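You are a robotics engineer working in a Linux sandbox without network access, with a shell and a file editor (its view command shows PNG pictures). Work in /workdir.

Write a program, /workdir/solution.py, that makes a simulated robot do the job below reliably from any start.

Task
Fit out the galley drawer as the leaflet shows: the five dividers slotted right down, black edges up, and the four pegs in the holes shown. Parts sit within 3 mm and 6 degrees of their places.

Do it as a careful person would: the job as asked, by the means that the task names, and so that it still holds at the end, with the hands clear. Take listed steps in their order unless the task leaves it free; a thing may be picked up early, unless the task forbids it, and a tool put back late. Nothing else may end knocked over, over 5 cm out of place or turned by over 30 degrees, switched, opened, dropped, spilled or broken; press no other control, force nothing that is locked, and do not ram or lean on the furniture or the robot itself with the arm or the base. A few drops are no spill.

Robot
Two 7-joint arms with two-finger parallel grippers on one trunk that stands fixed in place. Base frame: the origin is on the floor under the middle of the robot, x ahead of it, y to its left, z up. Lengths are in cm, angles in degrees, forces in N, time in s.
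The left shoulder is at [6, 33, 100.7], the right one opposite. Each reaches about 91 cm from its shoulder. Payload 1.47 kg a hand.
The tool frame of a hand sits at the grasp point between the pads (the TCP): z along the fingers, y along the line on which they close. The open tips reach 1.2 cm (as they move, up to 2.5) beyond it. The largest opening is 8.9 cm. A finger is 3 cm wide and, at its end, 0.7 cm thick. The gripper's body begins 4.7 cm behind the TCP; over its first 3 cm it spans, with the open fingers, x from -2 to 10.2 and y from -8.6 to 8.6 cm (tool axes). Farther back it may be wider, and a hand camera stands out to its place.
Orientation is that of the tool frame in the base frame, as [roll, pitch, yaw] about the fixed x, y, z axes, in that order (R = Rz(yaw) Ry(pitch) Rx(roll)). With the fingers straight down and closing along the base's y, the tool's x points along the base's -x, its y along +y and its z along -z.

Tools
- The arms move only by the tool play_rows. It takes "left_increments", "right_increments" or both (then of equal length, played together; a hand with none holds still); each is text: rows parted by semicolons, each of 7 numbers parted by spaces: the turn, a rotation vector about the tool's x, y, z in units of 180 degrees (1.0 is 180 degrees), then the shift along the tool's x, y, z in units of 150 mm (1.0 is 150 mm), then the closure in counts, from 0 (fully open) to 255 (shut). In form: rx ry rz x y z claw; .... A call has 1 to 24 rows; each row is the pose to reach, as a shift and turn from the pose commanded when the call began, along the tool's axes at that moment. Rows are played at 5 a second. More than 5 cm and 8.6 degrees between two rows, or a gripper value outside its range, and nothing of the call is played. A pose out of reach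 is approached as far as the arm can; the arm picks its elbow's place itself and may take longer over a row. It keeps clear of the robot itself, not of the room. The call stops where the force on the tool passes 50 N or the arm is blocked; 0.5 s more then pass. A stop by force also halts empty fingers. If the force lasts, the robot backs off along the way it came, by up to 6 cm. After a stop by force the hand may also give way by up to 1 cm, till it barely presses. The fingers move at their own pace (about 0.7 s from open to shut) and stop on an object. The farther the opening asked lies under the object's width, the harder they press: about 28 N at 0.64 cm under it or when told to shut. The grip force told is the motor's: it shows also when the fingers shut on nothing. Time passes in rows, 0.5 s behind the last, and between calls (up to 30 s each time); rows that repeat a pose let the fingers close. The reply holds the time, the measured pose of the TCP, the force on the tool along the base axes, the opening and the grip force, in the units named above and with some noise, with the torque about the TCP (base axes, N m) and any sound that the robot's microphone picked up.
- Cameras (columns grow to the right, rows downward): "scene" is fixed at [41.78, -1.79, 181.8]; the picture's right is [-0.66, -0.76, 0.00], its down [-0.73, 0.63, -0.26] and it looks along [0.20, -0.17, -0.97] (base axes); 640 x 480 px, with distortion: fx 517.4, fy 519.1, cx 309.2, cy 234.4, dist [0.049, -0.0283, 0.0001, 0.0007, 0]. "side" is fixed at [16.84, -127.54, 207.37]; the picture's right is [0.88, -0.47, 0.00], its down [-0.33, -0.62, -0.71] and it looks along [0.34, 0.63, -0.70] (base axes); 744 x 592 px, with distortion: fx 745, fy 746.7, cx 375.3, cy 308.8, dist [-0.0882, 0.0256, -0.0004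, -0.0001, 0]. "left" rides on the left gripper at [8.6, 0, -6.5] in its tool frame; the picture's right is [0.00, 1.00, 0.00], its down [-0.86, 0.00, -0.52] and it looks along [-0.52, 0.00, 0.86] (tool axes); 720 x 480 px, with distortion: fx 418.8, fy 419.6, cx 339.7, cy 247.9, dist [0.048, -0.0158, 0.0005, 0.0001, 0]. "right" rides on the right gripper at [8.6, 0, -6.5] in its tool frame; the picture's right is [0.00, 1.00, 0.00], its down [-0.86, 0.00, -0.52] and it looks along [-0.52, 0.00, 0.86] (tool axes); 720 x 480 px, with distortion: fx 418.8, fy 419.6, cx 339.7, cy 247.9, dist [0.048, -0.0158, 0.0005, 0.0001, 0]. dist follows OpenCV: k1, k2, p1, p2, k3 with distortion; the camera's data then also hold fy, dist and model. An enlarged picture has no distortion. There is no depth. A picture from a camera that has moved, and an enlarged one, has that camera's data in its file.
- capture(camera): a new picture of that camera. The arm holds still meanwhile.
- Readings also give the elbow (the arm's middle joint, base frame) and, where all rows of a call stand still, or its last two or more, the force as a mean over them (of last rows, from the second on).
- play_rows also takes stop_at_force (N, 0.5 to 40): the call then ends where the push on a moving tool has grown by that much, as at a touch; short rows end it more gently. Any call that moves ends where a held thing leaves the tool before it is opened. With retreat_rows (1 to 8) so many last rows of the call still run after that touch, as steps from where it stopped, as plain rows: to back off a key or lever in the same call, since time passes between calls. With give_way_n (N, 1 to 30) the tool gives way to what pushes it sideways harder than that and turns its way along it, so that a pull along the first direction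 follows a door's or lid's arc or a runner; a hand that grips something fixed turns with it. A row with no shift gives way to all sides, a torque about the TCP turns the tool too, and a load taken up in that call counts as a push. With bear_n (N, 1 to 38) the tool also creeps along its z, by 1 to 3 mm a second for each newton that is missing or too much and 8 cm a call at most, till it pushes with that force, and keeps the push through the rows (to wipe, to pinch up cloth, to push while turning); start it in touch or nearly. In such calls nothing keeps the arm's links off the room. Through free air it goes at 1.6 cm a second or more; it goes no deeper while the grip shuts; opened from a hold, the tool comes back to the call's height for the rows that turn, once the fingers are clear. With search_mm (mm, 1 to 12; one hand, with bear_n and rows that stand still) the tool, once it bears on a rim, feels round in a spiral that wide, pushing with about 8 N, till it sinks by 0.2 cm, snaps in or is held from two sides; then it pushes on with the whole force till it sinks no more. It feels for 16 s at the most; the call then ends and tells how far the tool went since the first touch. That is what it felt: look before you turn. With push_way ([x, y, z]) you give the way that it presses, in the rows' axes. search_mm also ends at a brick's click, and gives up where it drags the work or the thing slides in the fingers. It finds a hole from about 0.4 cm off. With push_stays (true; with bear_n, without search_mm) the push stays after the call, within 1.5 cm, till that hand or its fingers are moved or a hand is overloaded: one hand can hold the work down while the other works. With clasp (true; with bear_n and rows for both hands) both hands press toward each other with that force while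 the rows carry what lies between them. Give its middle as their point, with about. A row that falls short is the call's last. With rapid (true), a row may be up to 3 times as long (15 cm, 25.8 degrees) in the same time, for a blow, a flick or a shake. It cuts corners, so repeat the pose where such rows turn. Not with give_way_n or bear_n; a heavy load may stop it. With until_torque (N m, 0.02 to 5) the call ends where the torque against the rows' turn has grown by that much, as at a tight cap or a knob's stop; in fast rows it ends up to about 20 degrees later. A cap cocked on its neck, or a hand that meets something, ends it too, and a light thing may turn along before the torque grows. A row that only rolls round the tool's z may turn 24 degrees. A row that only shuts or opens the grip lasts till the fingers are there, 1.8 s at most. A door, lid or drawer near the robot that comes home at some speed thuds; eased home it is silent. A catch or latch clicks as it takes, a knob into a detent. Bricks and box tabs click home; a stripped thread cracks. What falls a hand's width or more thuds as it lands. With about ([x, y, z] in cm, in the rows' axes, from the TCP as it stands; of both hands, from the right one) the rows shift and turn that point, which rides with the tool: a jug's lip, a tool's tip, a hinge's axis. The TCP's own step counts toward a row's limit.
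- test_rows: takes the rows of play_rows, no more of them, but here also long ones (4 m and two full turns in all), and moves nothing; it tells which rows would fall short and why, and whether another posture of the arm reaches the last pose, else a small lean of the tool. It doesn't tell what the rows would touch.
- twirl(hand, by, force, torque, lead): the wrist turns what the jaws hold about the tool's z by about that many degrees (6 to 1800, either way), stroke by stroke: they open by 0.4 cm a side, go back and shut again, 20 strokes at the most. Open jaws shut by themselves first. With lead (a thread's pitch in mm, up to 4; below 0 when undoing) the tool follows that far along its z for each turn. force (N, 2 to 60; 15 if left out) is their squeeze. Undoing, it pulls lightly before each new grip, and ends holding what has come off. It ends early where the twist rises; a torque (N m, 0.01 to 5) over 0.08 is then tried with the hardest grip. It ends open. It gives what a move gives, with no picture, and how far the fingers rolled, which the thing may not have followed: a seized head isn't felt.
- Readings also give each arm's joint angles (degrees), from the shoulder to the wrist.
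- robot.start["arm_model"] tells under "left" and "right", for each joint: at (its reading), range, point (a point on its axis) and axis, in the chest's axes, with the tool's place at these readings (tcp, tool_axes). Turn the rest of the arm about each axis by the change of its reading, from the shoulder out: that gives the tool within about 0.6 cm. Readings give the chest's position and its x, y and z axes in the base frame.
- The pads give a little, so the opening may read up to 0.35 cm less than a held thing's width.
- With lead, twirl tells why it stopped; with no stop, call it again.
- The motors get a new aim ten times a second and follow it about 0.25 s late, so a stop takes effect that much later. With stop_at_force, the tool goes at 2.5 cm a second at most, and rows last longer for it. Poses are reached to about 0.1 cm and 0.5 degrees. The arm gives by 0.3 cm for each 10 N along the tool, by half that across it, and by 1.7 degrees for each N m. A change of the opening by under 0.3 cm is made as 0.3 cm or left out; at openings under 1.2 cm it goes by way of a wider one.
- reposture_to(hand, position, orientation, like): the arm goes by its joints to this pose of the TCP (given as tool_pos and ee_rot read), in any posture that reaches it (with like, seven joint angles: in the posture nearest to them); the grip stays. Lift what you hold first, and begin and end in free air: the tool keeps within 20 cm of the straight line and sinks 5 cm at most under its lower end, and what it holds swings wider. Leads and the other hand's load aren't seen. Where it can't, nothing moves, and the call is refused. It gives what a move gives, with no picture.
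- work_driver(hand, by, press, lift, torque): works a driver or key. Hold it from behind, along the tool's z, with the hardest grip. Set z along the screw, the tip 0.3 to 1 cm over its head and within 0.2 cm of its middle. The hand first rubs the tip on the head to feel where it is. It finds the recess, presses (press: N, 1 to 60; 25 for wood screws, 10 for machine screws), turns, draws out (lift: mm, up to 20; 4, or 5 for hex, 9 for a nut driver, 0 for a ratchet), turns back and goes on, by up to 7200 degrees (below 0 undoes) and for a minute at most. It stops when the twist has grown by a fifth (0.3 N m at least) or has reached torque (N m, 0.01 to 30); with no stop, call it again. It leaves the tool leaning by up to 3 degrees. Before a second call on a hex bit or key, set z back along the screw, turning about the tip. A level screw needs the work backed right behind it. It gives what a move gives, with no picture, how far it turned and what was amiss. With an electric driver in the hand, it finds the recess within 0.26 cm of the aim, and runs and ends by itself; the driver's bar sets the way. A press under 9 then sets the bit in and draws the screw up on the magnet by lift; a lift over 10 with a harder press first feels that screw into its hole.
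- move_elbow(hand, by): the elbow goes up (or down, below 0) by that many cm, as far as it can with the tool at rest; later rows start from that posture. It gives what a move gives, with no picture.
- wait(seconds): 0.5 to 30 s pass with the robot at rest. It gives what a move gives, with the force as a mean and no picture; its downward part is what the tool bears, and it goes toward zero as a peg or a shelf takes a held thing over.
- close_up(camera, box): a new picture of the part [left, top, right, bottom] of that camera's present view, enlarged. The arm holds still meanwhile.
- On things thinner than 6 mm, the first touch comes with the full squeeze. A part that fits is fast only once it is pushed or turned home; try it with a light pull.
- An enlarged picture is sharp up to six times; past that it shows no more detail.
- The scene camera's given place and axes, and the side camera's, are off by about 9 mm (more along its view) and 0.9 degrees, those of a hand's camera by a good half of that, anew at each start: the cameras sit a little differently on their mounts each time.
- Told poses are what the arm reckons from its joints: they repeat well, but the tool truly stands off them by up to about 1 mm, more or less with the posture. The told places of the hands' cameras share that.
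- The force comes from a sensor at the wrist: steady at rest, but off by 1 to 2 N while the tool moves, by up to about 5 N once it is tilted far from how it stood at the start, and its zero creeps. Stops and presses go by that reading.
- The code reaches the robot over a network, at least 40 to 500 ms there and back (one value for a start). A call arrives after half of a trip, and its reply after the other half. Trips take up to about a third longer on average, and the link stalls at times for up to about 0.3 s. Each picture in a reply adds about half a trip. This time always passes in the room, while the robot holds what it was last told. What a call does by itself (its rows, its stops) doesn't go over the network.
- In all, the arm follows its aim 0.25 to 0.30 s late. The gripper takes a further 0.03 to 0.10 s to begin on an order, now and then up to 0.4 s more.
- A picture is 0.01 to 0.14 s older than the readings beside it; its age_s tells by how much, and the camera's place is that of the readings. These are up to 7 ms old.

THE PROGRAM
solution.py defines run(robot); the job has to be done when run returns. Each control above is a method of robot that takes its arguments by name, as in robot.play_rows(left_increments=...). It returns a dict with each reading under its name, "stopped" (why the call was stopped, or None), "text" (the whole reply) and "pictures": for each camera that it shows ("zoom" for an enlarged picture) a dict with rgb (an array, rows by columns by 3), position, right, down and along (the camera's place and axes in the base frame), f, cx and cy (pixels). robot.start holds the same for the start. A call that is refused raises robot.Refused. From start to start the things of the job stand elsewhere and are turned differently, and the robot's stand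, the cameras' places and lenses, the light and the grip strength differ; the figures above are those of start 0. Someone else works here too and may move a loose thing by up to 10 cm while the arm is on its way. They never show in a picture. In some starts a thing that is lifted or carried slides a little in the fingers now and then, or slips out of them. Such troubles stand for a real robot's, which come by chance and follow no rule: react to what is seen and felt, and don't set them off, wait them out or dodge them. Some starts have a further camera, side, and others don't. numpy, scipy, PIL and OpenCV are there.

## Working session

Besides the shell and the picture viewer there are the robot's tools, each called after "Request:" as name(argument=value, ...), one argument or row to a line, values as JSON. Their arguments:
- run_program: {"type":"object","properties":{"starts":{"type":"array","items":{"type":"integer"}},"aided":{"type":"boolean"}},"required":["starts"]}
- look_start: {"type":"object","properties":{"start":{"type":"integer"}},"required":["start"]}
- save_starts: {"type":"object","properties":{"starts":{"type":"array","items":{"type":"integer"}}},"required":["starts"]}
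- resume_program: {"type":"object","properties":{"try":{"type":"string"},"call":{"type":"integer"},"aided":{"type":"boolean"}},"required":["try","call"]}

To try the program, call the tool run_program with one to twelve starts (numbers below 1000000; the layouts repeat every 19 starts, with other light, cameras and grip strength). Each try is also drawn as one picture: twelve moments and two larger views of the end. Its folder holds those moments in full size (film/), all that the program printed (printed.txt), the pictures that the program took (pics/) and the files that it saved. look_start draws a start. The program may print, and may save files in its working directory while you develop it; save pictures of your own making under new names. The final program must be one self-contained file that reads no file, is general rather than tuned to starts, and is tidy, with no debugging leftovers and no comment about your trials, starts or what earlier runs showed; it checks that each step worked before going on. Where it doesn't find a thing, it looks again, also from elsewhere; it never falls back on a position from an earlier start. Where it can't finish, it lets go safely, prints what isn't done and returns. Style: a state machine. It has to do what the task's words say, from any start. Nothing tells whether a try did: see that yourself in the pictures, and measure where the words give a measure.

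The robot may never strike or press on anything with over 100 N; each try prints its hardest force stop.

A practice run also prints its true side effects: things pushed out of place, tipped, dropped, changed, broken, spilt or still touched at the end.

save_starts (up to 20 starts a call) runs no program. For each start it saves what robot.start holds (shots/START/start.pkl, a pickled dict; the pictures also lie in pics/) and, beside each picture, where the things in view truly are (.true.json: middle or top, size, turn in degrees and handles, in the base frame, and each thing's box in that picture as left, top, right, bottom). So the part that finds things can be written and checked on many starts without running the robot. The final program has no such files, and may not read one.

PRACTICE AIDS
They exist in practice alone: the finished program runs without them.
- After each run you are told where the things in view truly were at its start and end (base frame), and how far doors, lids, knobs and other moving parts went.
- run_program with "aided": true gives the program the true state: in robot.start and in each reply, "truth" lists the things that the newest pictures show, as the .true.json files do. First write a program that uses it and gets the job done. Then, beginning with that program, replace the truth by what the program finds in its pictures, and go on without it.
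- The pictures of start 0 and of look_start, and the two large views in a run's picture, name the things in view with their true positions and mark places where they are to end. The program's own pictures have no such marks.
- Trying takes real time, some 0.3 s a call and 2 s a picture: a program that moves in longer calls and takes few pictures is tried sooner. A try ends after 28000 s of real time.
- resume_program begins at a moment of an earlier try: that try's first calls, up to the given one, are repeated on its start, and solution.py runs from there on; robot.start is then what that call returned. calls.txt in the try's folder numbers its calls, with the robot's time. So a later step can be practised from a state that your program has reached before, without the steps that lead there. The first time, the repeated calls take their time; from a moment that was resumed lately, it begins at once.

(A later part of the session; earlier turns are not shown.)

```bash
cd /workdir; cat mod/60_job.py
```

```text
# ------------------------------------------------------------------------------------------ job

class Job:
    """The state machine. Each state is a method that returns the next state."""

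    MOST_SETBACKS, MOST_STEPS, MOST_SHOVES = 20, 200, 6

    def __init__(self, robot):
        self.rig, self.world = Rig(robot), World()
        self.hands = self.rig.hands
        self.planner = Planner(self.world, self.hands)
        self.seats, self.spare_seats = divider_seats(), []
        self.calibrated = self.checked = self.helped = False
        self.drawer_shift = pose()
        self.plan = self.grasp = self.seat_turn = self.lost_at = None
        self.setbacks = self.setbacks_with_part = self.shoves = 0

    def run(self):
        state = self.survey
        for _ in range(self.MOST_STEPS):
            try:
                state = state()
            except Setback as setback:
                print(f"{state.__name__}: {setback}")
                self.setbacks += setback.weight
                if isinstance(setback, Slip):
                    self.lost_at = setback.spot
                    self.world.parts.remove(setback.part)
                state = self.recover
            if not state or self.setbacks >= self.MOST_SETBACKS:
                break
        self.finish()

    # ---- moving

    def reaches(self, hand, *goals):
        """Brings an arm to the first of these postures with a clear way; tells whether it did."""
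        for goal in goals:
            for _ in range(3):
                if abs(goal - hand.joints).max() < 1.5:
                    return True
                route = self.planner.route(hand, goal)
                if not route:
                    break
                if self.rig.repose_by(hand, *route):
                    return True
        return False

    def travel(self, hand, *goals):
        if not self.reaches(hand, *goals):
            raise Setback(f"no clear way for the {hand.name} arm")

    def travel_to(self, hand, tool, like=None):
        obstacles = self.world.obstacles(hand.part)
        postures = [self.planner.posture(hand, tool, obstacles, near)
                    for near in (like, hand.joints)]
        self.travel(hand, *(joints for joints in postures if joints is not None))

    def park(self, *hands):
        """Brings arms to rest; one whose way is barred goes after the other."""
        hands = list(hands or self.hands.values())
        if len(hands) > 1 and not self.planner.route(hands[0], self.planner.rest(hands[0])):
            hands.reverse()
        for hand in hands:
            self.travel(hand, self.planner.rest(hand))

    def aim(self, hand, points, heading, tilt, distance):
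        """Points a hand's camera at something; tells whether that could be done."""
        if hand.claw:
            self.rig.grip(hand, FULL_OPENING)
        failed = []
        for joints in islice(self.planner.viewpoints(hand, points, heading, tilt, distance), 30):
            if len(failed) < 3 and all(abs(joints - other).max() > 30 for other in failed):
                if self.reaches(hand, joints):
                    self.rig.settle()
                    return True
                failed.append(joints)
        return False

    def withdraw(self, hand, grasp, play):
        """Opens the fingers and draws them back the way they came."""
        hand.part = None
        self.rig.grip(hand, grasp.width + play)
        if not self.rig.slide(hand, hand.tool @ inverse(grasp.tool) @ grasp.back, 0.6, touch=12):
            raise Setback("the hand caught on something as it drew back")

    # ---- looking

    def fixed_views(self, *things):
        points = joined(things).corners().reshape(-1, 3) if things else None
        return [self.rig.look(name, points) for name in self.rig.fixed]

    def heading_to(self, hand, point):
        return angle_about(Z, X, point - hand.arm.shoulder)

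    def overviews(self, *wishes):
        """Views from high above, as far as they can be had; a wish is (hand, x, y, swing, tilt)."""
        views = []
        for name, x, y, swing, tilt in wishes:
            hand, spot = self.hands[name], np.array([x, y, self.world.table + 3])
            self.park(self.planner.other(hand))
            if self.aim(hand, spot[None], self.heading_to(hand, spot) + swing, tilt, 39):
                views.append(self.rig.look(name))
        return views

    def views_around(self, spot):
        """Views of a spot on the table from all cameras and several sides."""
        self.park()
        corners = np.r_[spot[:2], self.world.table + 3] + 24 * ring(4) @ spin(Z, 45)
        return [self.rig.look(name, corners) for name in self.rig.fixed] + self.overviews(*(
            (name, *spot[:2], *way) for name in HANDS for way in ((-45, 10), (45, 10), (0, 35))))

    def rounds_of_views(self):
        """Views of where things are expected; then more and more, as long as they are asked for."""
        self.park()
        middle = self.world.drawer.position[1] / 2 + self.setbacks % 3 - 1
        views = self.fixed_views() + self.overviews(
            ("left", 70, middle + 30, 0, 15), ("right", 68, middle - 28, 40, 15),
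            ("right", 72, middle - 42, -30, 15))
        if self.lost_at is not None:
            views += self.views_around(self.lost_at)
        if not self.open_seats() or self.lost_at is not None:
            self.park()
            views += self.fixed_views(self.world.drawer)
        yield views
        yield self.overviews(("right", 60, -52, 0, 15), ("right", 85, -25, 0, 25),
                             ("right", 70, -5, 0, 10), ("left", 70, -5, 0, 10),
                             ("left", 85, 20, 0, 25), ("left", 65, 52, 0, 15))
        yield self.views_around(self.world.drawer.position)
        yield self.views_around(np.array([70, middle - 35]))

    def locate_drawer(self, views):
        """Fits the drawer where it was last; if it has been moved, searches for it."""
        world = self.world
        drawer, last = world.drawer, world.drawer.pose
        if fit(views, {drawer: drawer.freedom()}, world.things(), 0.25)[drawer].share < 0.7:
            drawer.pose = last
            if measure(views, drawer, world.things()).share < 0.6:
                found = search(Drawer, views, world.table, [world.leaflet])
                drawer.pose = found.pose if found else last
                if not found:
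                    raise Setback("the drawer is not to be seen")
        world.put_drawer(drawer.pose)

    def locate_boards(self, views):
        """Follows a board that has been pushed."""
        for board in self.world.boards:
            last = board.pose
            for board.play in (FLAT_PLAY, tuple(2.5 * np.array(FLAT_PLAY))):
                if measure(views, board, self.world.things()).share > 0.65:
                    break
                board.pose = last

    def check_seats(self, views, *parts):
        """Measures parts that should be in their seats; one that is seen not to be loses it."""
        drawer = self.world.drawer
        freedoms = {part: part.freedom(Seat.PLAY) for part in parts}
        agreements = fit(views, {drawer: drawer.freedom(), **freedoms}, self.world.things(), 0.2)
        for part in parts:
            seen = agreements[part]
            if seen.expected >= 12 and not (seen.share > 0.5 and part.seat.holds(part, drawer)):
                part.seat, part.play = None, part.LOOSE_PLAY
        self.world.put_drawer(drawer.pose)
        return all(part.seat for part in parts)

    # ---- states: finding things

    def survey(self):
        """Finds the drawer and the leaflet roughly."""
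        world = self.world
        self.park()
        views = [self.rig.look("scene")]
        for hand in (None, *self.hands.values()):
            if hand:
                views = self.overviews((hand.name, 72, 5 * SIDE[hand.name], 0, 15))
                self.park(hand)
            if views:
                world.drawer = search(Drawer, views, world.table) or world.drawer
            if views and world.drawer:
                leaflet = search(Leaflet, views, world.table, [world.drawer], 12, [1.5])
                if leaflet and leaflet.pose[0, 0] > 0.3:
                    world.leaflet = leaflet
                    return self.calibrate
        raise Setback("the drawer or the leaflet is not to be seen")

    def calibrate(self):
        """Solves for all cameras' errors from views of the drawer from many sides."""
        world, drawer = self.world, self.world.drawer
        points = apply(drawer.pose, grid((-14, 0, 10), (-7, 7), [3]))
        views = self.fixed_views(drawer)
        for hand in self.hands.values():
            for swing, tilt in ((50, 0), (0, 35), (0, -5), (-55, 30), (-100, 5)):
                if self.aim(hand, points, (swing - 10) * SIDE[hand.name], tilt, 32):
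                    views.append(self.rig.look(hand.name))
            self.park(hand)
        views += self.fixed_views(drawer)
        usable = calibrate_on(drawer, views, world.table)
        names = [view.camera.name for view in usable]
        if ("scene" not in names or any(names.count(name) < 3 for name in HANDS)
                or not all(view.credible for view in usable)):
            for camera in self.rig.cameras.values():
                camera.forget()
            raise Setback("too few views agree on the drawer")
        self.rig.fixed = {name: view for name, view in self.rig.fixed.items() if name in names}
        world.table, self.calibrated = drawer.position[2], True
        return self.read_leaflet

    def read_leaflet(self):
        """Reads from the leaflet which holes take the pegs."""
        world, leaflet = self.world, self.world.leaflet
        for source in ("scene", "right", "left"):
            if source == "scene":
                view = self.rig.look("scene", leaflet.boxes().corners()[0])
            else:
                spot = apply(leaflet.pose @ Leaflet.SHEET, [(0, -9, 7)])
                if not self.aim(self.hands[source], spot, 0, 45, 30):
                    continue
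                view = self.rig.look(source)
                self.park()
            seen = search(Leaflet, [view], world.table, [world.drawer], 6, [1.5])
            leaflet.pose = (seen or leaflet).pose
            if fit([view], {leaflet: leaflet.freedom()}, [world.drawer])[leaflet].good:
                holes = read_peg_holes(view, leaflet)
                if holes:
                    self.seats += [Seat(Peg, *hole) for hole in holes]
                    self.spare_seats = [Seat(Peg, *hole) for hole in Drawer.HOLES
                                        if hole not in holes and hole[0] > -13 and hole[1] <= 0]
                    return self.find_parts
        raise Setback("the leaflet cannot be read")

    def find_parts(self):
        """Checks the seated parts and finds all others, looking further while any is missing."""
        world, views, hints = self.world, [], []
        for more in self.rounds_of_views():
            views += more
            for view in views:
                view.explain([])
            self.locate_drawer(views)
            self.locate_boards(views)
            self.check_seats(views, *(part for part in world.parts if part.seat))
            hints += [part for part in world.parts if not part.seat]
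            world.parts = [part for part in world.parts if part.seat]
            seats = self.open_seats()
            seated = [seat.kind(world.drawer.pose @ seat.frame, Seat.PLAY) for seat in seats]
            world.parts += find_missing(views, world.table, world.things(), hints + seated)
            for part, seat in product(world.parts, seats):
                if not part.seat and seat.holds(part, world.drawer):
                    part.seat = seat
            world.put_drawer(world.drawer.pose)
            world.note_boards()
            if len(world.parts) == len(self.seats):
                self.lost_at = None
                break
        world.note_outline()
        self.checked = True
        return self.choose

    # ---- states: deciding

    def open_seats(self):
        taken = [part.seat for part in self.world.parts]
        return [seat for seat in self.seats if seat not in taken]

    def loose(self, kind):
        return [part for part in self.world.parts
                if type(part) is kind and part.seat not in self.seats]

    def choose(self):
        """Plans the next part in the leaflet's order, a fallen one first, the drawer in reach."""
        world, seats = self.world, self.open_seats()
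        if not seats:
            return self.put_drawer_back
        jobs = [job for kind in (Cross, Comb, Peg)
                for job in zip(self.loose(kind), (seat for seat in seats if seat.kind is kind))]
        home = world.drawer.pose @ inverse(self.drawer_shift)
        for goal in [] if self.shoves else self.planner.handy_drawer_poses(home, jobs):
            if self.plan_drawer_move(goal):
                return self.move_drawer
        riders = [part for part in world.riders() if not part.seat]
        kind = type(riders[0]) if riders else seats[0].kind
        seats = [seat for seat in seats if seat.kind is kind]
        free = [part for part in self.loose(kind) if not world.covered(part)]
        for inside in (True, False):
            parts = [part for part in free if (part in riders) == inside]
            if any(self.plan_pickup([part for part in parts if world.astray(part) == fallen], seat)
                   for fallen, seat in product((True, False), seats)):
                return self.pick
            if (self.shoves < self.MOST_SHOVES
                    and any(self.plan_shove(part, seats[0]) for part in parts)):
                self.shoves += 1
                return self.move_drawer if self.plan.part is world.drawer else self.drag
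            if inside and kind is Peg and any(map(self.plan_clearing, parts)):
                return self.pick
        raise DeadEnd(f"no {kind.name} can be brought to its place")

    def plan_pickup(self, parts, seat):
        """Plans to bring one of the parts to a seat; if need be, by way of another place."""
        planner = self.planner
        self.plan = (cheapest(planner.pickup(part, part.pose, seat) for part in parts)
                     or cheapest(planner.pickup_by_stage(part, seat, self.spare_seats)
                                 for part in parts if type(part) is Peg and not part.seat)
                     or cheapest(planner.pickup_by_rest(part, seat) for part in parts))
        return self.plan is not None

    def plan_shove(self, part, seat):
        """Plans to drag a part, or to slide the drawer so that it can be taken or else dragged."""
        world, start = self.world, self.world.drawer.pose
        self.plan = self.planner.drag(part)
        if not self.plan and part.boxes().gap(world.drawer.boxes(), 9) < 8:
            for dragging, move in product((False, True), self.planner.drawer_moves()):
                world.slide_drawer(move.goal)
< truncated lines 312-320 >
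...k the crosses."""
        gaps = {other: other.boxes().gap(part.boxes(), 9)
                for other in self.world.parts if other.seat}
        near = {type(other) for other in gaps if gaps[other] < 3.2}
        for kind in (Peg, Comb, Cross):
            others = [other for other in sorted(gaps, key=gaps.get) if type(other) is kind
                      and (gaps[other] < 3.2 or kind is Comb and Cross in near)]
            if others:
                self.plan = next(filter(None, map(self.planner.pickup_by_rest, others)), None)
                return self.plan is not None
        return False

    def plan_drawer_move(self, goal):
        self.plan = self.planner.drawer_move(goal)
        return self.plan is not None

    # ---- states: handling

    def approach(self):
        """Brings the planned hand, open, to where it comes in from, and takes views there."""
        _, hand, grasp, frame, joints, play = self.plan.access
        self.checked = False
        self.park(self.planner.other(hand))
        self.rig.grip(hand, grasp.width + play)
        self.travel_to(hand, frame @ grasp.back, joints)
        self.rig.settle()
        return [self.rig.look(hand.name)] + self.fixed_views(self.plan.part)

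    def close_on(self, hand, thing, frame, grasp):
        """Comes in along the fingers and shuts them; checks that the thing is between them."""
        back, goal, opening = frame @ grasp.back, frame @ grasp.tool, hand.opening
        if apart(hand.tool, back, 4, 20) or not self.rig.slide(hand, back):
            raise Setback(f"the {hand.name} hand is not in line with the {thing.name}")
        if (self.rig.slide(hand, goal, 0.4, touch=8)
                or not apart(goal, hand.tool, 1.3 * grasp.graze, 5)):
            # The fingertips come forward as they shut, so a wide thing is first only felt for.
            width = grasp.held.width
            if all(width - 0.3 < self.rig.grip(hand, aim) < grasp.width + 0.35
                   for aim in [width - 0.8] * (width > 2.2) + [0]):
                return
            self.rig.grip(hand, opening)
        self.rig.slide(hand, back, 0.6)
        raise Setback(f"the {hand.name} hand did not get hold of the {thing.name}")

    def move_drawer(self):
        """Takes the drawer by a wall and slides it."""
        _, drawer, goal, (_, hand, grasp, *_) = self.plan
        planned = drawer.pose
        self.locate_drawer(self.approach())
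        start = drawer.pose
        if length(start[:3, 3] - planned[:3, 3]) > 1:
            return self.find_parts
        self.close_on(hand, drawer, start, grasp)
        self.rig.slide(hand, goal @ inverse(start) @ hand.tool, 0.3, touch=30)
        self.world.slide_drawer(hand.tool @ inverse(grasp.tool))
        self.withdraw(hand, grasp, PICK_PLAY)
        self.park(hand)
        drawer.pose = pose(spin(Z, angle_about(Z, X, drawer.pose[:3, 0])),
                           np.r_[drawer.position[:2], self.world.table])
        self.locate_drawer(self.fixed_views(drawer))
        self.drawer_shift = self.drawer_shift @ inverse(start) @ drawer.pose
        if length(drawer.position - goal[:3, 3]) > 2:
            raise Setback("the drawer did not follow")
        return self.choose if self.lost_at is None else self.find_parts

    def measure_loose(self, views, part):
        """Measures a part from close by; tells whether it lies about as the plan takes it to."""
        planned = part.pose
        for part.play in (part.play, part.LOOSE_PLAY):
            if measure(views, part, self.world.things()).good:
                return (length(part.position - planned[:3, 3]) < 1.2
                        and angle_between(part.pose[:3, 2], planned[:3, 2]) < 8)
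            part.pose = planned
        raise Setback(f"the {part.name} is not where it was")

    def drag(self):
        """Presses the shut fingertips on a part and slides it to where there is more room."""
        _, part, goal, (_, hand, grasp, frame, *_) = self.plan
        planned = part.position
        if not self.measure_loose(self.approach(), part):
            return self.choose
        frame, by = shifted(frame, part.position - planned), (goal - frame)[:3, 3]
        self.planner.dragged.append(by)
        self.rig.slide(hand, frame @ grasp.back)
        self.rig.slide(hand, shifted(frame @ grasp.tool, -0.5 * Z), 0.3, touch=3)
        if hand.tool[2, 3] < (frame @ grasp.tool)[2, 3] + grasp.graze:
            down = (hand.tool[:3, :3].T @ -Z).tolist()
            self.rig.slide(hand, shifted(hand.tool, by), 0.5, bear_n=6, push_way=down)
        self.rig.slide(hand, shifted(hand.tool, LIFT * Z), 0.5, touch=12)
        self.lost_at, part.play = part.position + by / 2, part.LOOSE_PLAY
        part.pose = shifted(part.pose, by)
        return self.find_parts

    def pick(self):
        """Measures the part from close by, grips it and lifts it."""
        _, part, _, (_, hand, grasp, frame, *_) = self.plan
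        views = self.approach()
        part.pose = frame
        if not self.measure_loose(views, part):
            return self.choose
        self.planner.tried.append(grasp)
        self.close_on(hand, part, part.pose, grasp)
        if grasp.becomes:
            part.pose = hand.tool @ inverse(grasp.becomes.tool)
        part.seat = None
        hand.take(part)
        self.grasp, self.setbacks_with_part, self.shoves = grasp.held, 0, 0
        for goal in shifted(hand.tool, self.planner.lifts(hand)):
            if not self.rig.slide(hand, goal, 0.5, touch=15):
                break
        self.planner.tried, self.planner.dragged = [], []
        return self.carry

    @property
    def holder(self):
        return next((hand for hand in self.hands.values() if hand.part), None)

    def present_grasp(self):
        """The grasp as the part now sits in the fingers."""
        tool = inverse(self.holder.hold)
        back = tool @ inverse(self.grasp.tool) @ self.grasp.back
        return self.grasp._replace(tool=tool, back=back)

    def carry(self):
        """Brings the held part over its seat, or has it handed over if this grasp won't do."""
        hand, seat = self.holder, self.plan.goal
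        if not seat:
            return self.set_down
        ways = self.planner.seatings(hand, hand.part, seat, [self.present_grasp()], 0.05)
        if not ways:
            return self.hand_over
        self.park(self.planner.other(hand))
        self.travel_to(hand, shifted(ways[0].frame @ ways[0].grasp.tool, LIFT * Z), ways[0].joints)
        self.seat_turn = inverse(self.world.drawer.pose) @ ways[0].frame
        return self.insert

    def measure_held(self, hand, views, *others):
        """Fits the held part, and the other things with it, to the views."""
        part, things = hand.part, self.world.things() + [Shade(hand.tool, FLAT_PLAY)]
        pad = hand.tool @ pose(position=1.3 * Z)
        play = (1, 0.2, 0.8, 8, 10, 5) if hand.opening > 3 else (1.2, 0.05, 0.8, 0.3, 10, 0.3)
        freedom = pad, np.array(play)
        frames, best = part.look_alikes(), (0, 0, part.pose)
        for turn in (0, 30, -30, 60, -60):
            for frame, trust in zip(frames, (1, 0.9)):
                part.pose = pad @ pose(spin(Y, turn)) @ inverse(pad) @ frame
                snap(views, part, freedom, things)
                seen = fit(views, {part: freedom}, things, 0.25)[part]
                if trust * seen.worth > best[0]:
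                    best = trust * seen.worth, seen.share, part.pose
            if best[1] > 0.65:
                break
        part.pose = best[2]
        freedoms = {part: freedom, **{thing: thing.freedom() for thing in others}}
        if not fit(views, freedoms, things, 0.25)[part].good:
            part.pose = hand.tool @ hand.hold
            raise Setback(f"the {part.name} is not seen in the fingers")
        hand.take(part)

    def hand_over(self):
        """Passes the held part to the other hand in the air."""
        giver = self.holder
        taker, part = self.planner.other(giver), giver.part
        for theirs, offer, ready in islice(
                self.planner.handovers(giver, part, self.present_grasp(), self.plan.goal), 6):
            self.park(taker)
            self.rig.grip(taker, theirs.width + PICK_PLAY)
            if self.reaches(giver, offer) and self.reaches(taker, ready):
                break
        else:
            return self.set_down
        self.rig.settle()
        hold = giver.hold
        self.measure_held(giver, [self.rig.look(name) for name in HANDS] + self.fixed_views(part))
        if apart(hold, giver.hold, 0.8, 8):
            return self.carry
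        self.close_on(taker, part, part.pose, theirs)
        mine, self.grasp = self.present_grasp(), theirs
        taker.take(part)
        self.withdraw(giver, mine, PICK_PLAY)
        self.park(giver)
        return self.carry

    def seat_views(self, hand, part):
        self.rig.settle()
        names = [hand.name] + [OTHER[hand.name]] * self.helped
        return [self.rig.look(name) for name in names] + self.fixed_views(self.world.drawer, part)

    def align(self, hand, height, aside=(0, 0, 0)):
        """Measures part and drawer in the same views, and brings the part true over its seat.

        Returns False where either has shifted so much that the way in must be planned anew.
        """
        drawer, part, hold = self.world.drawer, hand.part, hand.hold
        for _ in range(4):
            views, last = self.seat_views(hand, part), drawer.pose
            self.locate_drawer(views)
            if length(drawer.position - last[:3, 3]) > 1:
                return False
            self.measure_held(hand, views, drawer)
            self.world.put_drawer(drawer.pose)
            slid = untwist(inverse(hold) @ hand.hold)
            if length(slid[:3]) > 0.4 or length(slid[3:]) > 3:
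                return False
            goal = shifted(drawer.pose @ self.seat_turn, height * Z + aside)
            if type(part) is Peg:
                goal = part.stood_like(goal)
            feet = part.shape.corners()[-1, ::2]
            miss = apply(goal, feet) - apply(part.pose, feet)
            if not self.rig.slide(hand, goal @ inverse(hand.hold), 0.3, touch=8):
                raise Setback(f"the {part.name} touched something over the drawer")
            if abs(miss[:, :2]).max() < 0.2 and np.ptp(miss[:, 2]) < 0.3:
                break
        return True

    def insert(self):
        """Lowers the part into its seat and lets go; where it stands on a rim, tries close by."""
        hand, seat = self.holder, self.plan.goal
        part, helper = hand.part, self.planner.other(hand)
        goal = self.world.drawer.pose @ self.seat_turn
        natural = spin(Z, self.heading_to(helper, goal[:3, 3])) @ X
        across = hand.tool[:3, 1] * np.sign(dot(hand.tool[:3, 1], natural))
        points = apply(shifted(goal, (part.ENTRY + 1) * Z), part.shape.corners().reshape(-1, 3))
        self.helped = self.aim(helper, points, angle_about(Z, X, across + natural), 35, 30)
        if type(part) is Peg and not self.align(hand, part.ENTRY + 1.5):
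            return self.carry
        for aside in (0 * Z, 0 * Z, *0.14 * ring(4), *0.25 * ring(6)):
            if not self.align(hand, part.ENTRY + part.HOVER, aside):
                return self.carry
            above, depth = hand.tool, part.position[2] - goal[2, 3] + 0.1
            self.rig.slide(hand, shifted(above, -depth * Z), 0.15, touch=8)
            if part.position[2] - goal[2, 3] < 0.2:
                break
            self.rig.slide(hand, above, 0.4)
        else:
            raise Setback(f"the {part.name} does not go down")
        grasp = self.present_grasp()
        part.seat = seat
        self.world.put_drawer(self.world.drawer.pose)
        self.withdraw(hand, grasp, SEAT_PLAY)
        views = self.seat_views(hand, part)
        self.locate_drawer(views)
        if not self.check_seats(views, part):
            self.lost_at = part.position
            raise Setback(f"the {part.name} is not in its place")
        self.park(helper, hand)
        return self.choose

    def put_drawer_back(self):
        """Undoes most of the drawer's shift, if it was large."""
        shift = untwist(self.drawer_shift)
        if length(shift[:3]) > 3 or abs(shift[5]) > 15:
            for share in (0.85, 0.7, 1.0):
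                if self.plan_drawer_move(self.world.drawer.pose @ inverse(twist(shift * share))):
                    return self.move_drawer
        return None if self.checked else self.find_parts

    def set_down(self):
        """Lays the held part down; if it can, where it may be taken in a better way."""
        hand = self.holder
        part, grasp = hand.part, self.present_grasp()
        self.setbacks += 1
        self.park(self.planner.other(hand))
        for seat, fall in ((self.plan.goal, 0), (self.plan.goal, 1.2), (None, 1.2), (None, 3)):
            access = self.planner.resting_place(hand, part, grasp, seat, fall)
            if access:
                self.travel_to(hand, shifted(access.frame @ grasp.tool, LIFT * Z), access.joints)
                break
        self.let_go(hand)
        return self.find_parts

    def let_go(self, hand):
        """Lowers the held part till it touches something, and leaves it there."""
        part, grasp = hand.part, self.present_grasp()
        height = part.boxes().corners()[..., 2].min() - self.world.table
        self.rig.slide(hand, shifted(hand.tool, -(height + 0.3) * Z), 0.3, touch=5)
        self.lost_at, part.play = part.position, part.LOOSE_PLAY
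        self.withdraw(hand, grasp, PICK_PLAY)

    def recover(self):
        """Raises the hands; then goes on with the held part, or looks at everything anew."""
        for hand in self.hands.values():
            rise = self.world.table + (14 if hand.part else 19) - hand.tool[2, 3]
            if hand.tool[0, 3] > 45 and rise > 0:
                inward = unit((hand.arm.shoulder - hand.tool[:3, 3]) * (1, 1, 0))
                self.rig.slide(hand, shifted(hand.tool, min(rise, LIFT) * Z), 0.5, touch=10)
                if not hand.part and rise > LIFT:
                    self.rig.slide(hand, shifted(hand.tool, (rise - LIFT) * (Z + inward)), touch=10)
        if self.holder:
            self.setbacks_with_part += 1
            return self.carry if self.setbacks_with_part < 3 else self.set_down
        if not self.calibrated:
            return self.survey
        return self.find_parts if self.spare_seats else self.read_leaflet

    def finish(self):
        """Lets go of anything still held, clears the hands and tells what is not done."""
        with suppress(Setback):
            if self.holder:
                self.set_down()
        with suppress(Setback):
            if self.holder:
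                self.let_go(self.holder)
        with suppress(Setback):
            self.park()
        for seat in self.open_seats():
            print(f"Not done: {seat}")


def run(robot):
    Job(robot).run()
```

```bash
cd /workdir; sed -n 300,325p mod/60_job.py; cat mod/20_arm.py
```

```text
                     or cheapest(planner.pickup_by_stage(part, seat, self.spare_seats)
                                 for part in parts if type(part) is Peg and not part.seat)
                     or cheapest(planner.pickup_by_rest(part, seat) for part in parts))
        return self.plan is not None

    def plan_shove(self, part, seat):
        """Plans to drag a part, or to slide the drawer so that it can be taken or else dragged."""
        world, start = self.world, self.world.drawer.pose
        self.plan = self.planner.drag(part)
        if not self.plan and part.boxes().gap(world.drawer.boxes(), 9) < 8:
            for dragging, move in product((False, True), self.planner.drawer_moves()):
                world.slide_drawer(move.goal)
                helps = self.planner.drag(part) if dragging else self.plan_pickup([part], seat)
                world.slide_drawer(start)
                if helps:
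                    self.plan, self.lost_at = move, part.position
                    break
        return self.plan is not None

    def plan_clearing(self, part):
        """Plans to take out again a part that hems a loose one in; the combs lock the crosses."""
        gaps = {other: other.boxes().gap(part.boxes(), 9)
                for other in self.world.parts if other.seat}
        near = {type(other) for other in gaps if gaps[other] < 3.2}
        for kind in (Peg, Comb, Cross):
            others = [other for other in sorted(gaps, key=gaps.get) if type(other) is kind
# ---------------------------------------------------------------------------------------- robot

FULL_OPENING = 8.88
CAMERA_MOUNT = pose(spin(Z, 90) @ spin(X, -31.15), (8.63, 0, -6.46))
MAST = Boxes.spanning((-14.5, -8.5, -3, 3, 74, 180))


def tip_depth(opening):
    """How far the fingertips reach beyond the TCP."""
    return 5.5 * np.sqrt(1 - ((opening / 2 - 0.9) / 5.5) ** 2) - 2.99


def hand_shape(width, play=0.0):
    """The gripper, its camera and the flange in the tool frame, as it opens by `play`."""
    tip, back = tip_depth(width), tip_depth(width + play)
    inner, outer = width / 2, (width + play) / 2
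    spans = [(-2.5, 2.5, -4.8, 4.8, -7.7, -4.6), (-5.6, 4.4, -5.3, 5.3, -12.5, -7.7),
             (-4, 4, -5.1, 5.1, -18, -12.5), (-6.9, 4.4, -5.5, 5.5, -28, -18),
             (6.2, 10.4, -2, 2, -10.5, -4.7), (3, 8, -1, 1, -16, -9)]
    for s in (-1, 1):
        spans += [(-half, half, s * inner, s * out, low, high) for half, out, low, high in (
            (1.5, inner + 0.7, back - 1, tip), (1.5, outer + 0.75, back - 4, back),
            (0.8, outer + 1.5, back - 4, back - 0.7), (1.5, outer + 2.4, back - 7, tip - 3.9),
            (1, outer + 3.3, back - 7, tip - 4.9), (0.8, max(6.4, outer + 4.2), -9.5, tip - 5.7))]
    return Boxes.spanning(*spans)


def tool_axes(heading, tilt, roll=0):
    """Fingers leaning by `tilt` from straight down towards `heading`; unrolled, camera on top."""
    return spin(Z, heading) @ spin(Y, -np.asarray(tilt)) @ spin(X, 180) @ spin(Z, roll)


class Arm:
    """Kinematics of one arm, as screws about its joint axes at zero angles."""

    TIGHTEST_BEND = 171   # of the elbow, short of where the arm folds onto itself
    EASY = np.array([20, 10, 0, 110, 0, 60, 20.0])
    STRAIN = 1 / np.array([90, 120, 70, np.inf, 90, 90, 130])

    def __init__(self, start, hand):
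        model = start["arm_model"][hand]
        frame = pose(np.array(start["chest axes"]).T, start["chest position"])
        self.range = np.array(model["range"])
        self.range[3, 1] = min(self.range[3, 1], self.TIGHTEST_BEND)
        self.axes, self.points = [], []
        for angle, point, axis in zip(model["at"], model["point"], model["axis"]):
            point, axis = apply(frame, point), unit(frame[:3, :3] @ axis)
            self.axes.append(axis)
            self.points.append(point)
            back = spin(axis, -angle)
            frame = pose(back, point - back @ point) @ frame
        axes = Rotation.from_matrix(np.array(model["tool_axes"]).T).as_matrix()
        self.home = frame @ pose(axes, model["tcp"])
        self.shoulder, self.elbow, self.wrist = (self.points[i] for i in (0, 3, 4))
        self.span = length(self.elbow - self.shoulder) + length(self.wrist - self.elbow)
        self.wrist_in_tool = apply(inverse(self.home), self.wrist)

    def links(self, joints):
        frames = [np.eye(4)]
        for axis, point, angle in zip(self.axes, self.points, np.asarray(joints, float).T):
            turn = spin(axis, angle)
            frames.append(frames[-1] @ pose(turn, point - turn @ point))
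        return frames[1:]

    def tool(self, joints):
        return self.links(joints)[-1] @ self.home

    def shape(self, joints):
        """Upper arm, forearm and wrist."""
        links = self.links(joints)
        elbow, wrist = apply(links[2], self.elbow), apply(links[4], self.wrist)
        flange = apply(links[6] @ self.home, self.wrist_in_tool * Z)
        shape = Boxes()
        for a, b, link, half in ((self.shoulder, elbow, 3, (9, 7, 6)),
                                 (elbow, wrist, 5, (9, 6.5, 5)), (wrist, flange, 5, (6, 5, 4.5))):
            frame = pose(frame_along(b - a, links[link][:3, :3] @ self.axes[link]), (a + b) / 2)
            shape += Boxes(frame[None], np.array([half + length(b - a) / 2 * Z]))
        return shape

    def slack(self, tools):
        """How far the arm could still stretch at these tool poses; below 0 is out of reach."""
        axis = tools[..., :3, 2]
        way = self.shoulder - tools[..., :3, 3] - self.wrist_in_tool[2] * axis
        across = length(np.cross(way, axis), axis=-1) - length(self.wrist_in_tool[:2])
        return self.span - np.hypot(dot(way, axis), across)

    def postures(self, tool, near=None):
        """Joint angles that reach a tool pose, by a sweep of the last joint; the easiest first."""
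        axes, shoulder, elbow = self.axes, self.shoulder, self.elbow
        motion = tool @ inverse(self.home)
        q7 = np.arange(-170, 171.0, 2)
        undo = spin(axes[6], -q7)
        wrist = apply(motion, self.points[6] + undo @ (self.wrist - self.points[6])) - shoulder
        upper, fore = shoulder - elbow, self.wrist - elbow
        bend = (dot(upper, upper) + dot(fore, fore) - dot(wrist, wrist)) / (
            2 * length(upper) * length(fore))
        q7, undo, wrist, bend = (v[abs(bend) < 1] for v in (q7, undo, wrist, bend))
        link6 = motion[:3, :3] @ undo
        q4 = (angle_about(axes[3], fore, upper) - np.degrees(np.arccos(bend))) % 360
        turn4 = spin(axes[3], q4)
        bent, line = turn4 @ fore - upper, unit(wrist)
        aim = spin(unit(np.cross(bent, line)), angle_between(bent, line))
        axis5, axis6 = aim @ turn4 @ axes[4], link6 @ axes[5]
        along = dot(axis5, line) * dot(axis6, line)
        a, b = dot(axis5, axis6) - along, dot(np.cross(line, axis5), axis6)
        cosine = -along / np.maximum(np.hypot(a, b), 1e-9)
        found = []
        for swing, lift in product((1, -1), repeat=2):
            swivel = np.arctan2(b, a) + swing * np.arccos(np.clip(cosine, -1, 1))
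            link3 = spin(line, np.degrees(swivel)) @ aim
            rest = transposed(link3 @ turn4) @ link6
            q5 = angle_about(axes[4], axes[5], rest @ axes[5])
            q6 = -angle_about(axes[5], axes[4], transposed(rest) @ axes[4])
            q2 = lift * angle_between(link3 @ axes[2], axes[2])
            turn2 = spin(axes[1], q2)
            q1 = angle_about(axes[0], turn2 @ axes[2], link3 @ axes[2])
            rest = transposed(spin(axes[0], q1) @ turn2) @ link3
            q3 = angle_about(axes[2], axes[1], rest @ axes[1])
            found.append(np.stack([q1, q2, q3, q4, q5, q6, q7], 1)[abs(cosine) < 1])
        found = np.concatenate(found)
        room = np.minimum(found - self.range[:, 0], self.range[:, 1] - found)
        cost = (((found - self.EASY) * self.STRAIN) ** 2).sum(1) + np.exp(-room / 8).sum(1) * 3
        if near is not None:
            cost += (((found - near) / 120) ** 2).sum(1)
        order = np.argsort(cost)
        return found[order[room[order].min(1) > 6]]


class Hand:
    """An arm with its gripper, as last read, and the part that it holds."""

    def __init__(self, name, start):
        self.name, self.arm = name, Arm(start, name)
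        self.claw = 0
        self.part = self.hold = None
        self.read(start)

    def read(self, reply):
        angles, position, joints, self.opening = (
            reply[f"{self.name}_{key}"]
            for key in ("ee_rot", "tool_pos", "joint angles", "grip_width"))
        self.tool = pose(Rotation.from_euler("xyz", angles, degrees=True).as_matrix(), position)
        self.joints = np.array(joints)
        if self.part:
            self.part.pose = self.tool @ self.hold

    def take(self, part):
        """Notes where in the fingers the part is."""
        self.part, self.hold = part, inverse(self.tool) @ part.pose

    def shape(self):
        """The hand and what it holds, in the tool frame."""
        return hand_shape(self.opening) + (self.part.shape.at(self.hold) if self.part else Boxes())

    def boxes(self):
        return self.arm.shape(self.joints) + hand_shape(self.opening).at(self.tool)


class Rig:
    """The robot's controls."""

    def __init__(self, robot):
        self.robot = robot
        self.hands = {name: Hand(name, robot.start) for name in HANDS}
        self.cameras = {name: Camera(name) for name in {*robot.start["pictures"], *HANDS}}
        self.fixed = {name: View(self.cameras[name], picture, Boxes())
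                      for name, picture in sorted(robot.start["pictures"].items())
                      if name not in HANDS}

    def command(self, control, **arguments):
        held = {hand: hand.part.position for hand in self.hands.values() if hand.part}
        reply = getattr(self.robot, control)(**arguments)
        for hand in self.hands.values():
            hand.read(reply)
        for hand, last in held.items():
            if hand.opening < 0.3:
                part, hand.part = hand.part, None
                raise Slip(part, (last + part.position) / 2)
        return reply

    def settle(self):
        self.command("wait", seconds=0.5)

    def look(self, camera, points=None):
        """A new view; with `points` a fixed camera's picture is enlarged around them."""
        shape = sum((hand.boxes() for hand in self.hands.values()), Boxes())
        if points is None:
            picture = self.robot.capture(camera=camera)["pictures"][camera]
        else:
            whole = self.fixed[camera]
            pixels = whole.project(points)
            low = np.clip(pixels.min(0) - 15, 0, whole.size - 100)
            high = np.clip(pixels.max(0) + 15, low + 100, whole.size)
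            box = [int(value) for value in (*low, *high)]
            picture = self.robot.close_up(camera=camera, box=box)["pictures"]["zoom"]
        return View(self.cameras[camera], picture, shape)

    def play(self, hand, steps, **options):
        """Plays twists from the present pose as rows; tells whether all were played."""
        text = ";".join(" ".join(f"{value:.6f}" for value in np.r_[step[3:] / 180, step[:3] / 15])
                        + f" {hand.claw}" for step in steps)
        reply = self.command("play_rows", **{f"{hand.name}_increments": text}, **options)
        return not reply["stopped"]

    def grip(self, hand, opening):
        """Drives the fingers towards an opening; returns the one that they reach."""
        hand.claw = int(round(255 * (1 - np.clip(opening / FULL_OPENING, 0, 1))))
        self.play(hand, [np.zeros(6)])
        return hand.opening

    def slide(self, hand, goal, step=1.5, touch=None, **options):
        """Moves straight to a pose, `step` cm a row; tells whether nothing stopped it."""
        way = untwist(inverse(hand.tool) @ goal)
        if length(way[3:]) < 0.2:
            way[3:] = 0
        count = int(max(length(way[:3]) / step, length(way[3:]) / (3 * step))) + 1
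        poses = [twist(way * k / count) for k in range(count + 1)]
        if touch:
            options["stop_at_force"] = touch
        return all(self.play(hand, [untwist(inverse(poses[k]) @ p) for p in poses[k + 1:k + 25]],
                             **options) for k in range(0, count, 24))

    def repose(self, hand, joints):
        """Moves the joints straight to a posture in short legs; tells whether the tool arrived."""
        path = hand.arm.tool(np.linspace(hand.joints, joints, 9))[:, :3, 3]
        swing, middle = abs(joints - hand.joints).max(), (hand.joints + joints) / 2
        if (swing > 75 or length(path - np.linspace(path[0], path[-1], 9), axis=1).max() > 12
                or path[:, 2].min() < path[[0, -1], 2].min() - 3):
            return self.repose_by(hand, middle, joints)
        tool = hand.arm.tool(joints)
        angles = Rotation.from_matrix(tool[:3, :3]).as_euler("xyz", degrees=True)
        try:
            self.command("reposture_to", hand=hand.name, position=tool[:3, 3].tolist(),
                         orientation=angles.tolist(), like=joints.tolist())
        except self.robot.Refused:
            if swing > 20:
                return self.repose_by(hand, middle, joints)
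            self.slide(hand, tool, 1.0, touch=15)
        return not apart(tool, hand.tool, 1, 3)

    def repose_by(self, hand, *route):
        """Goes through postures; gives up where the arm strays from them."""
        return (all(self.repose(hand, joints) and abs(joints - hand.joints).max() < 10
                    for joints in route[:-1]) and self.repose(hand, route[-1]))
```

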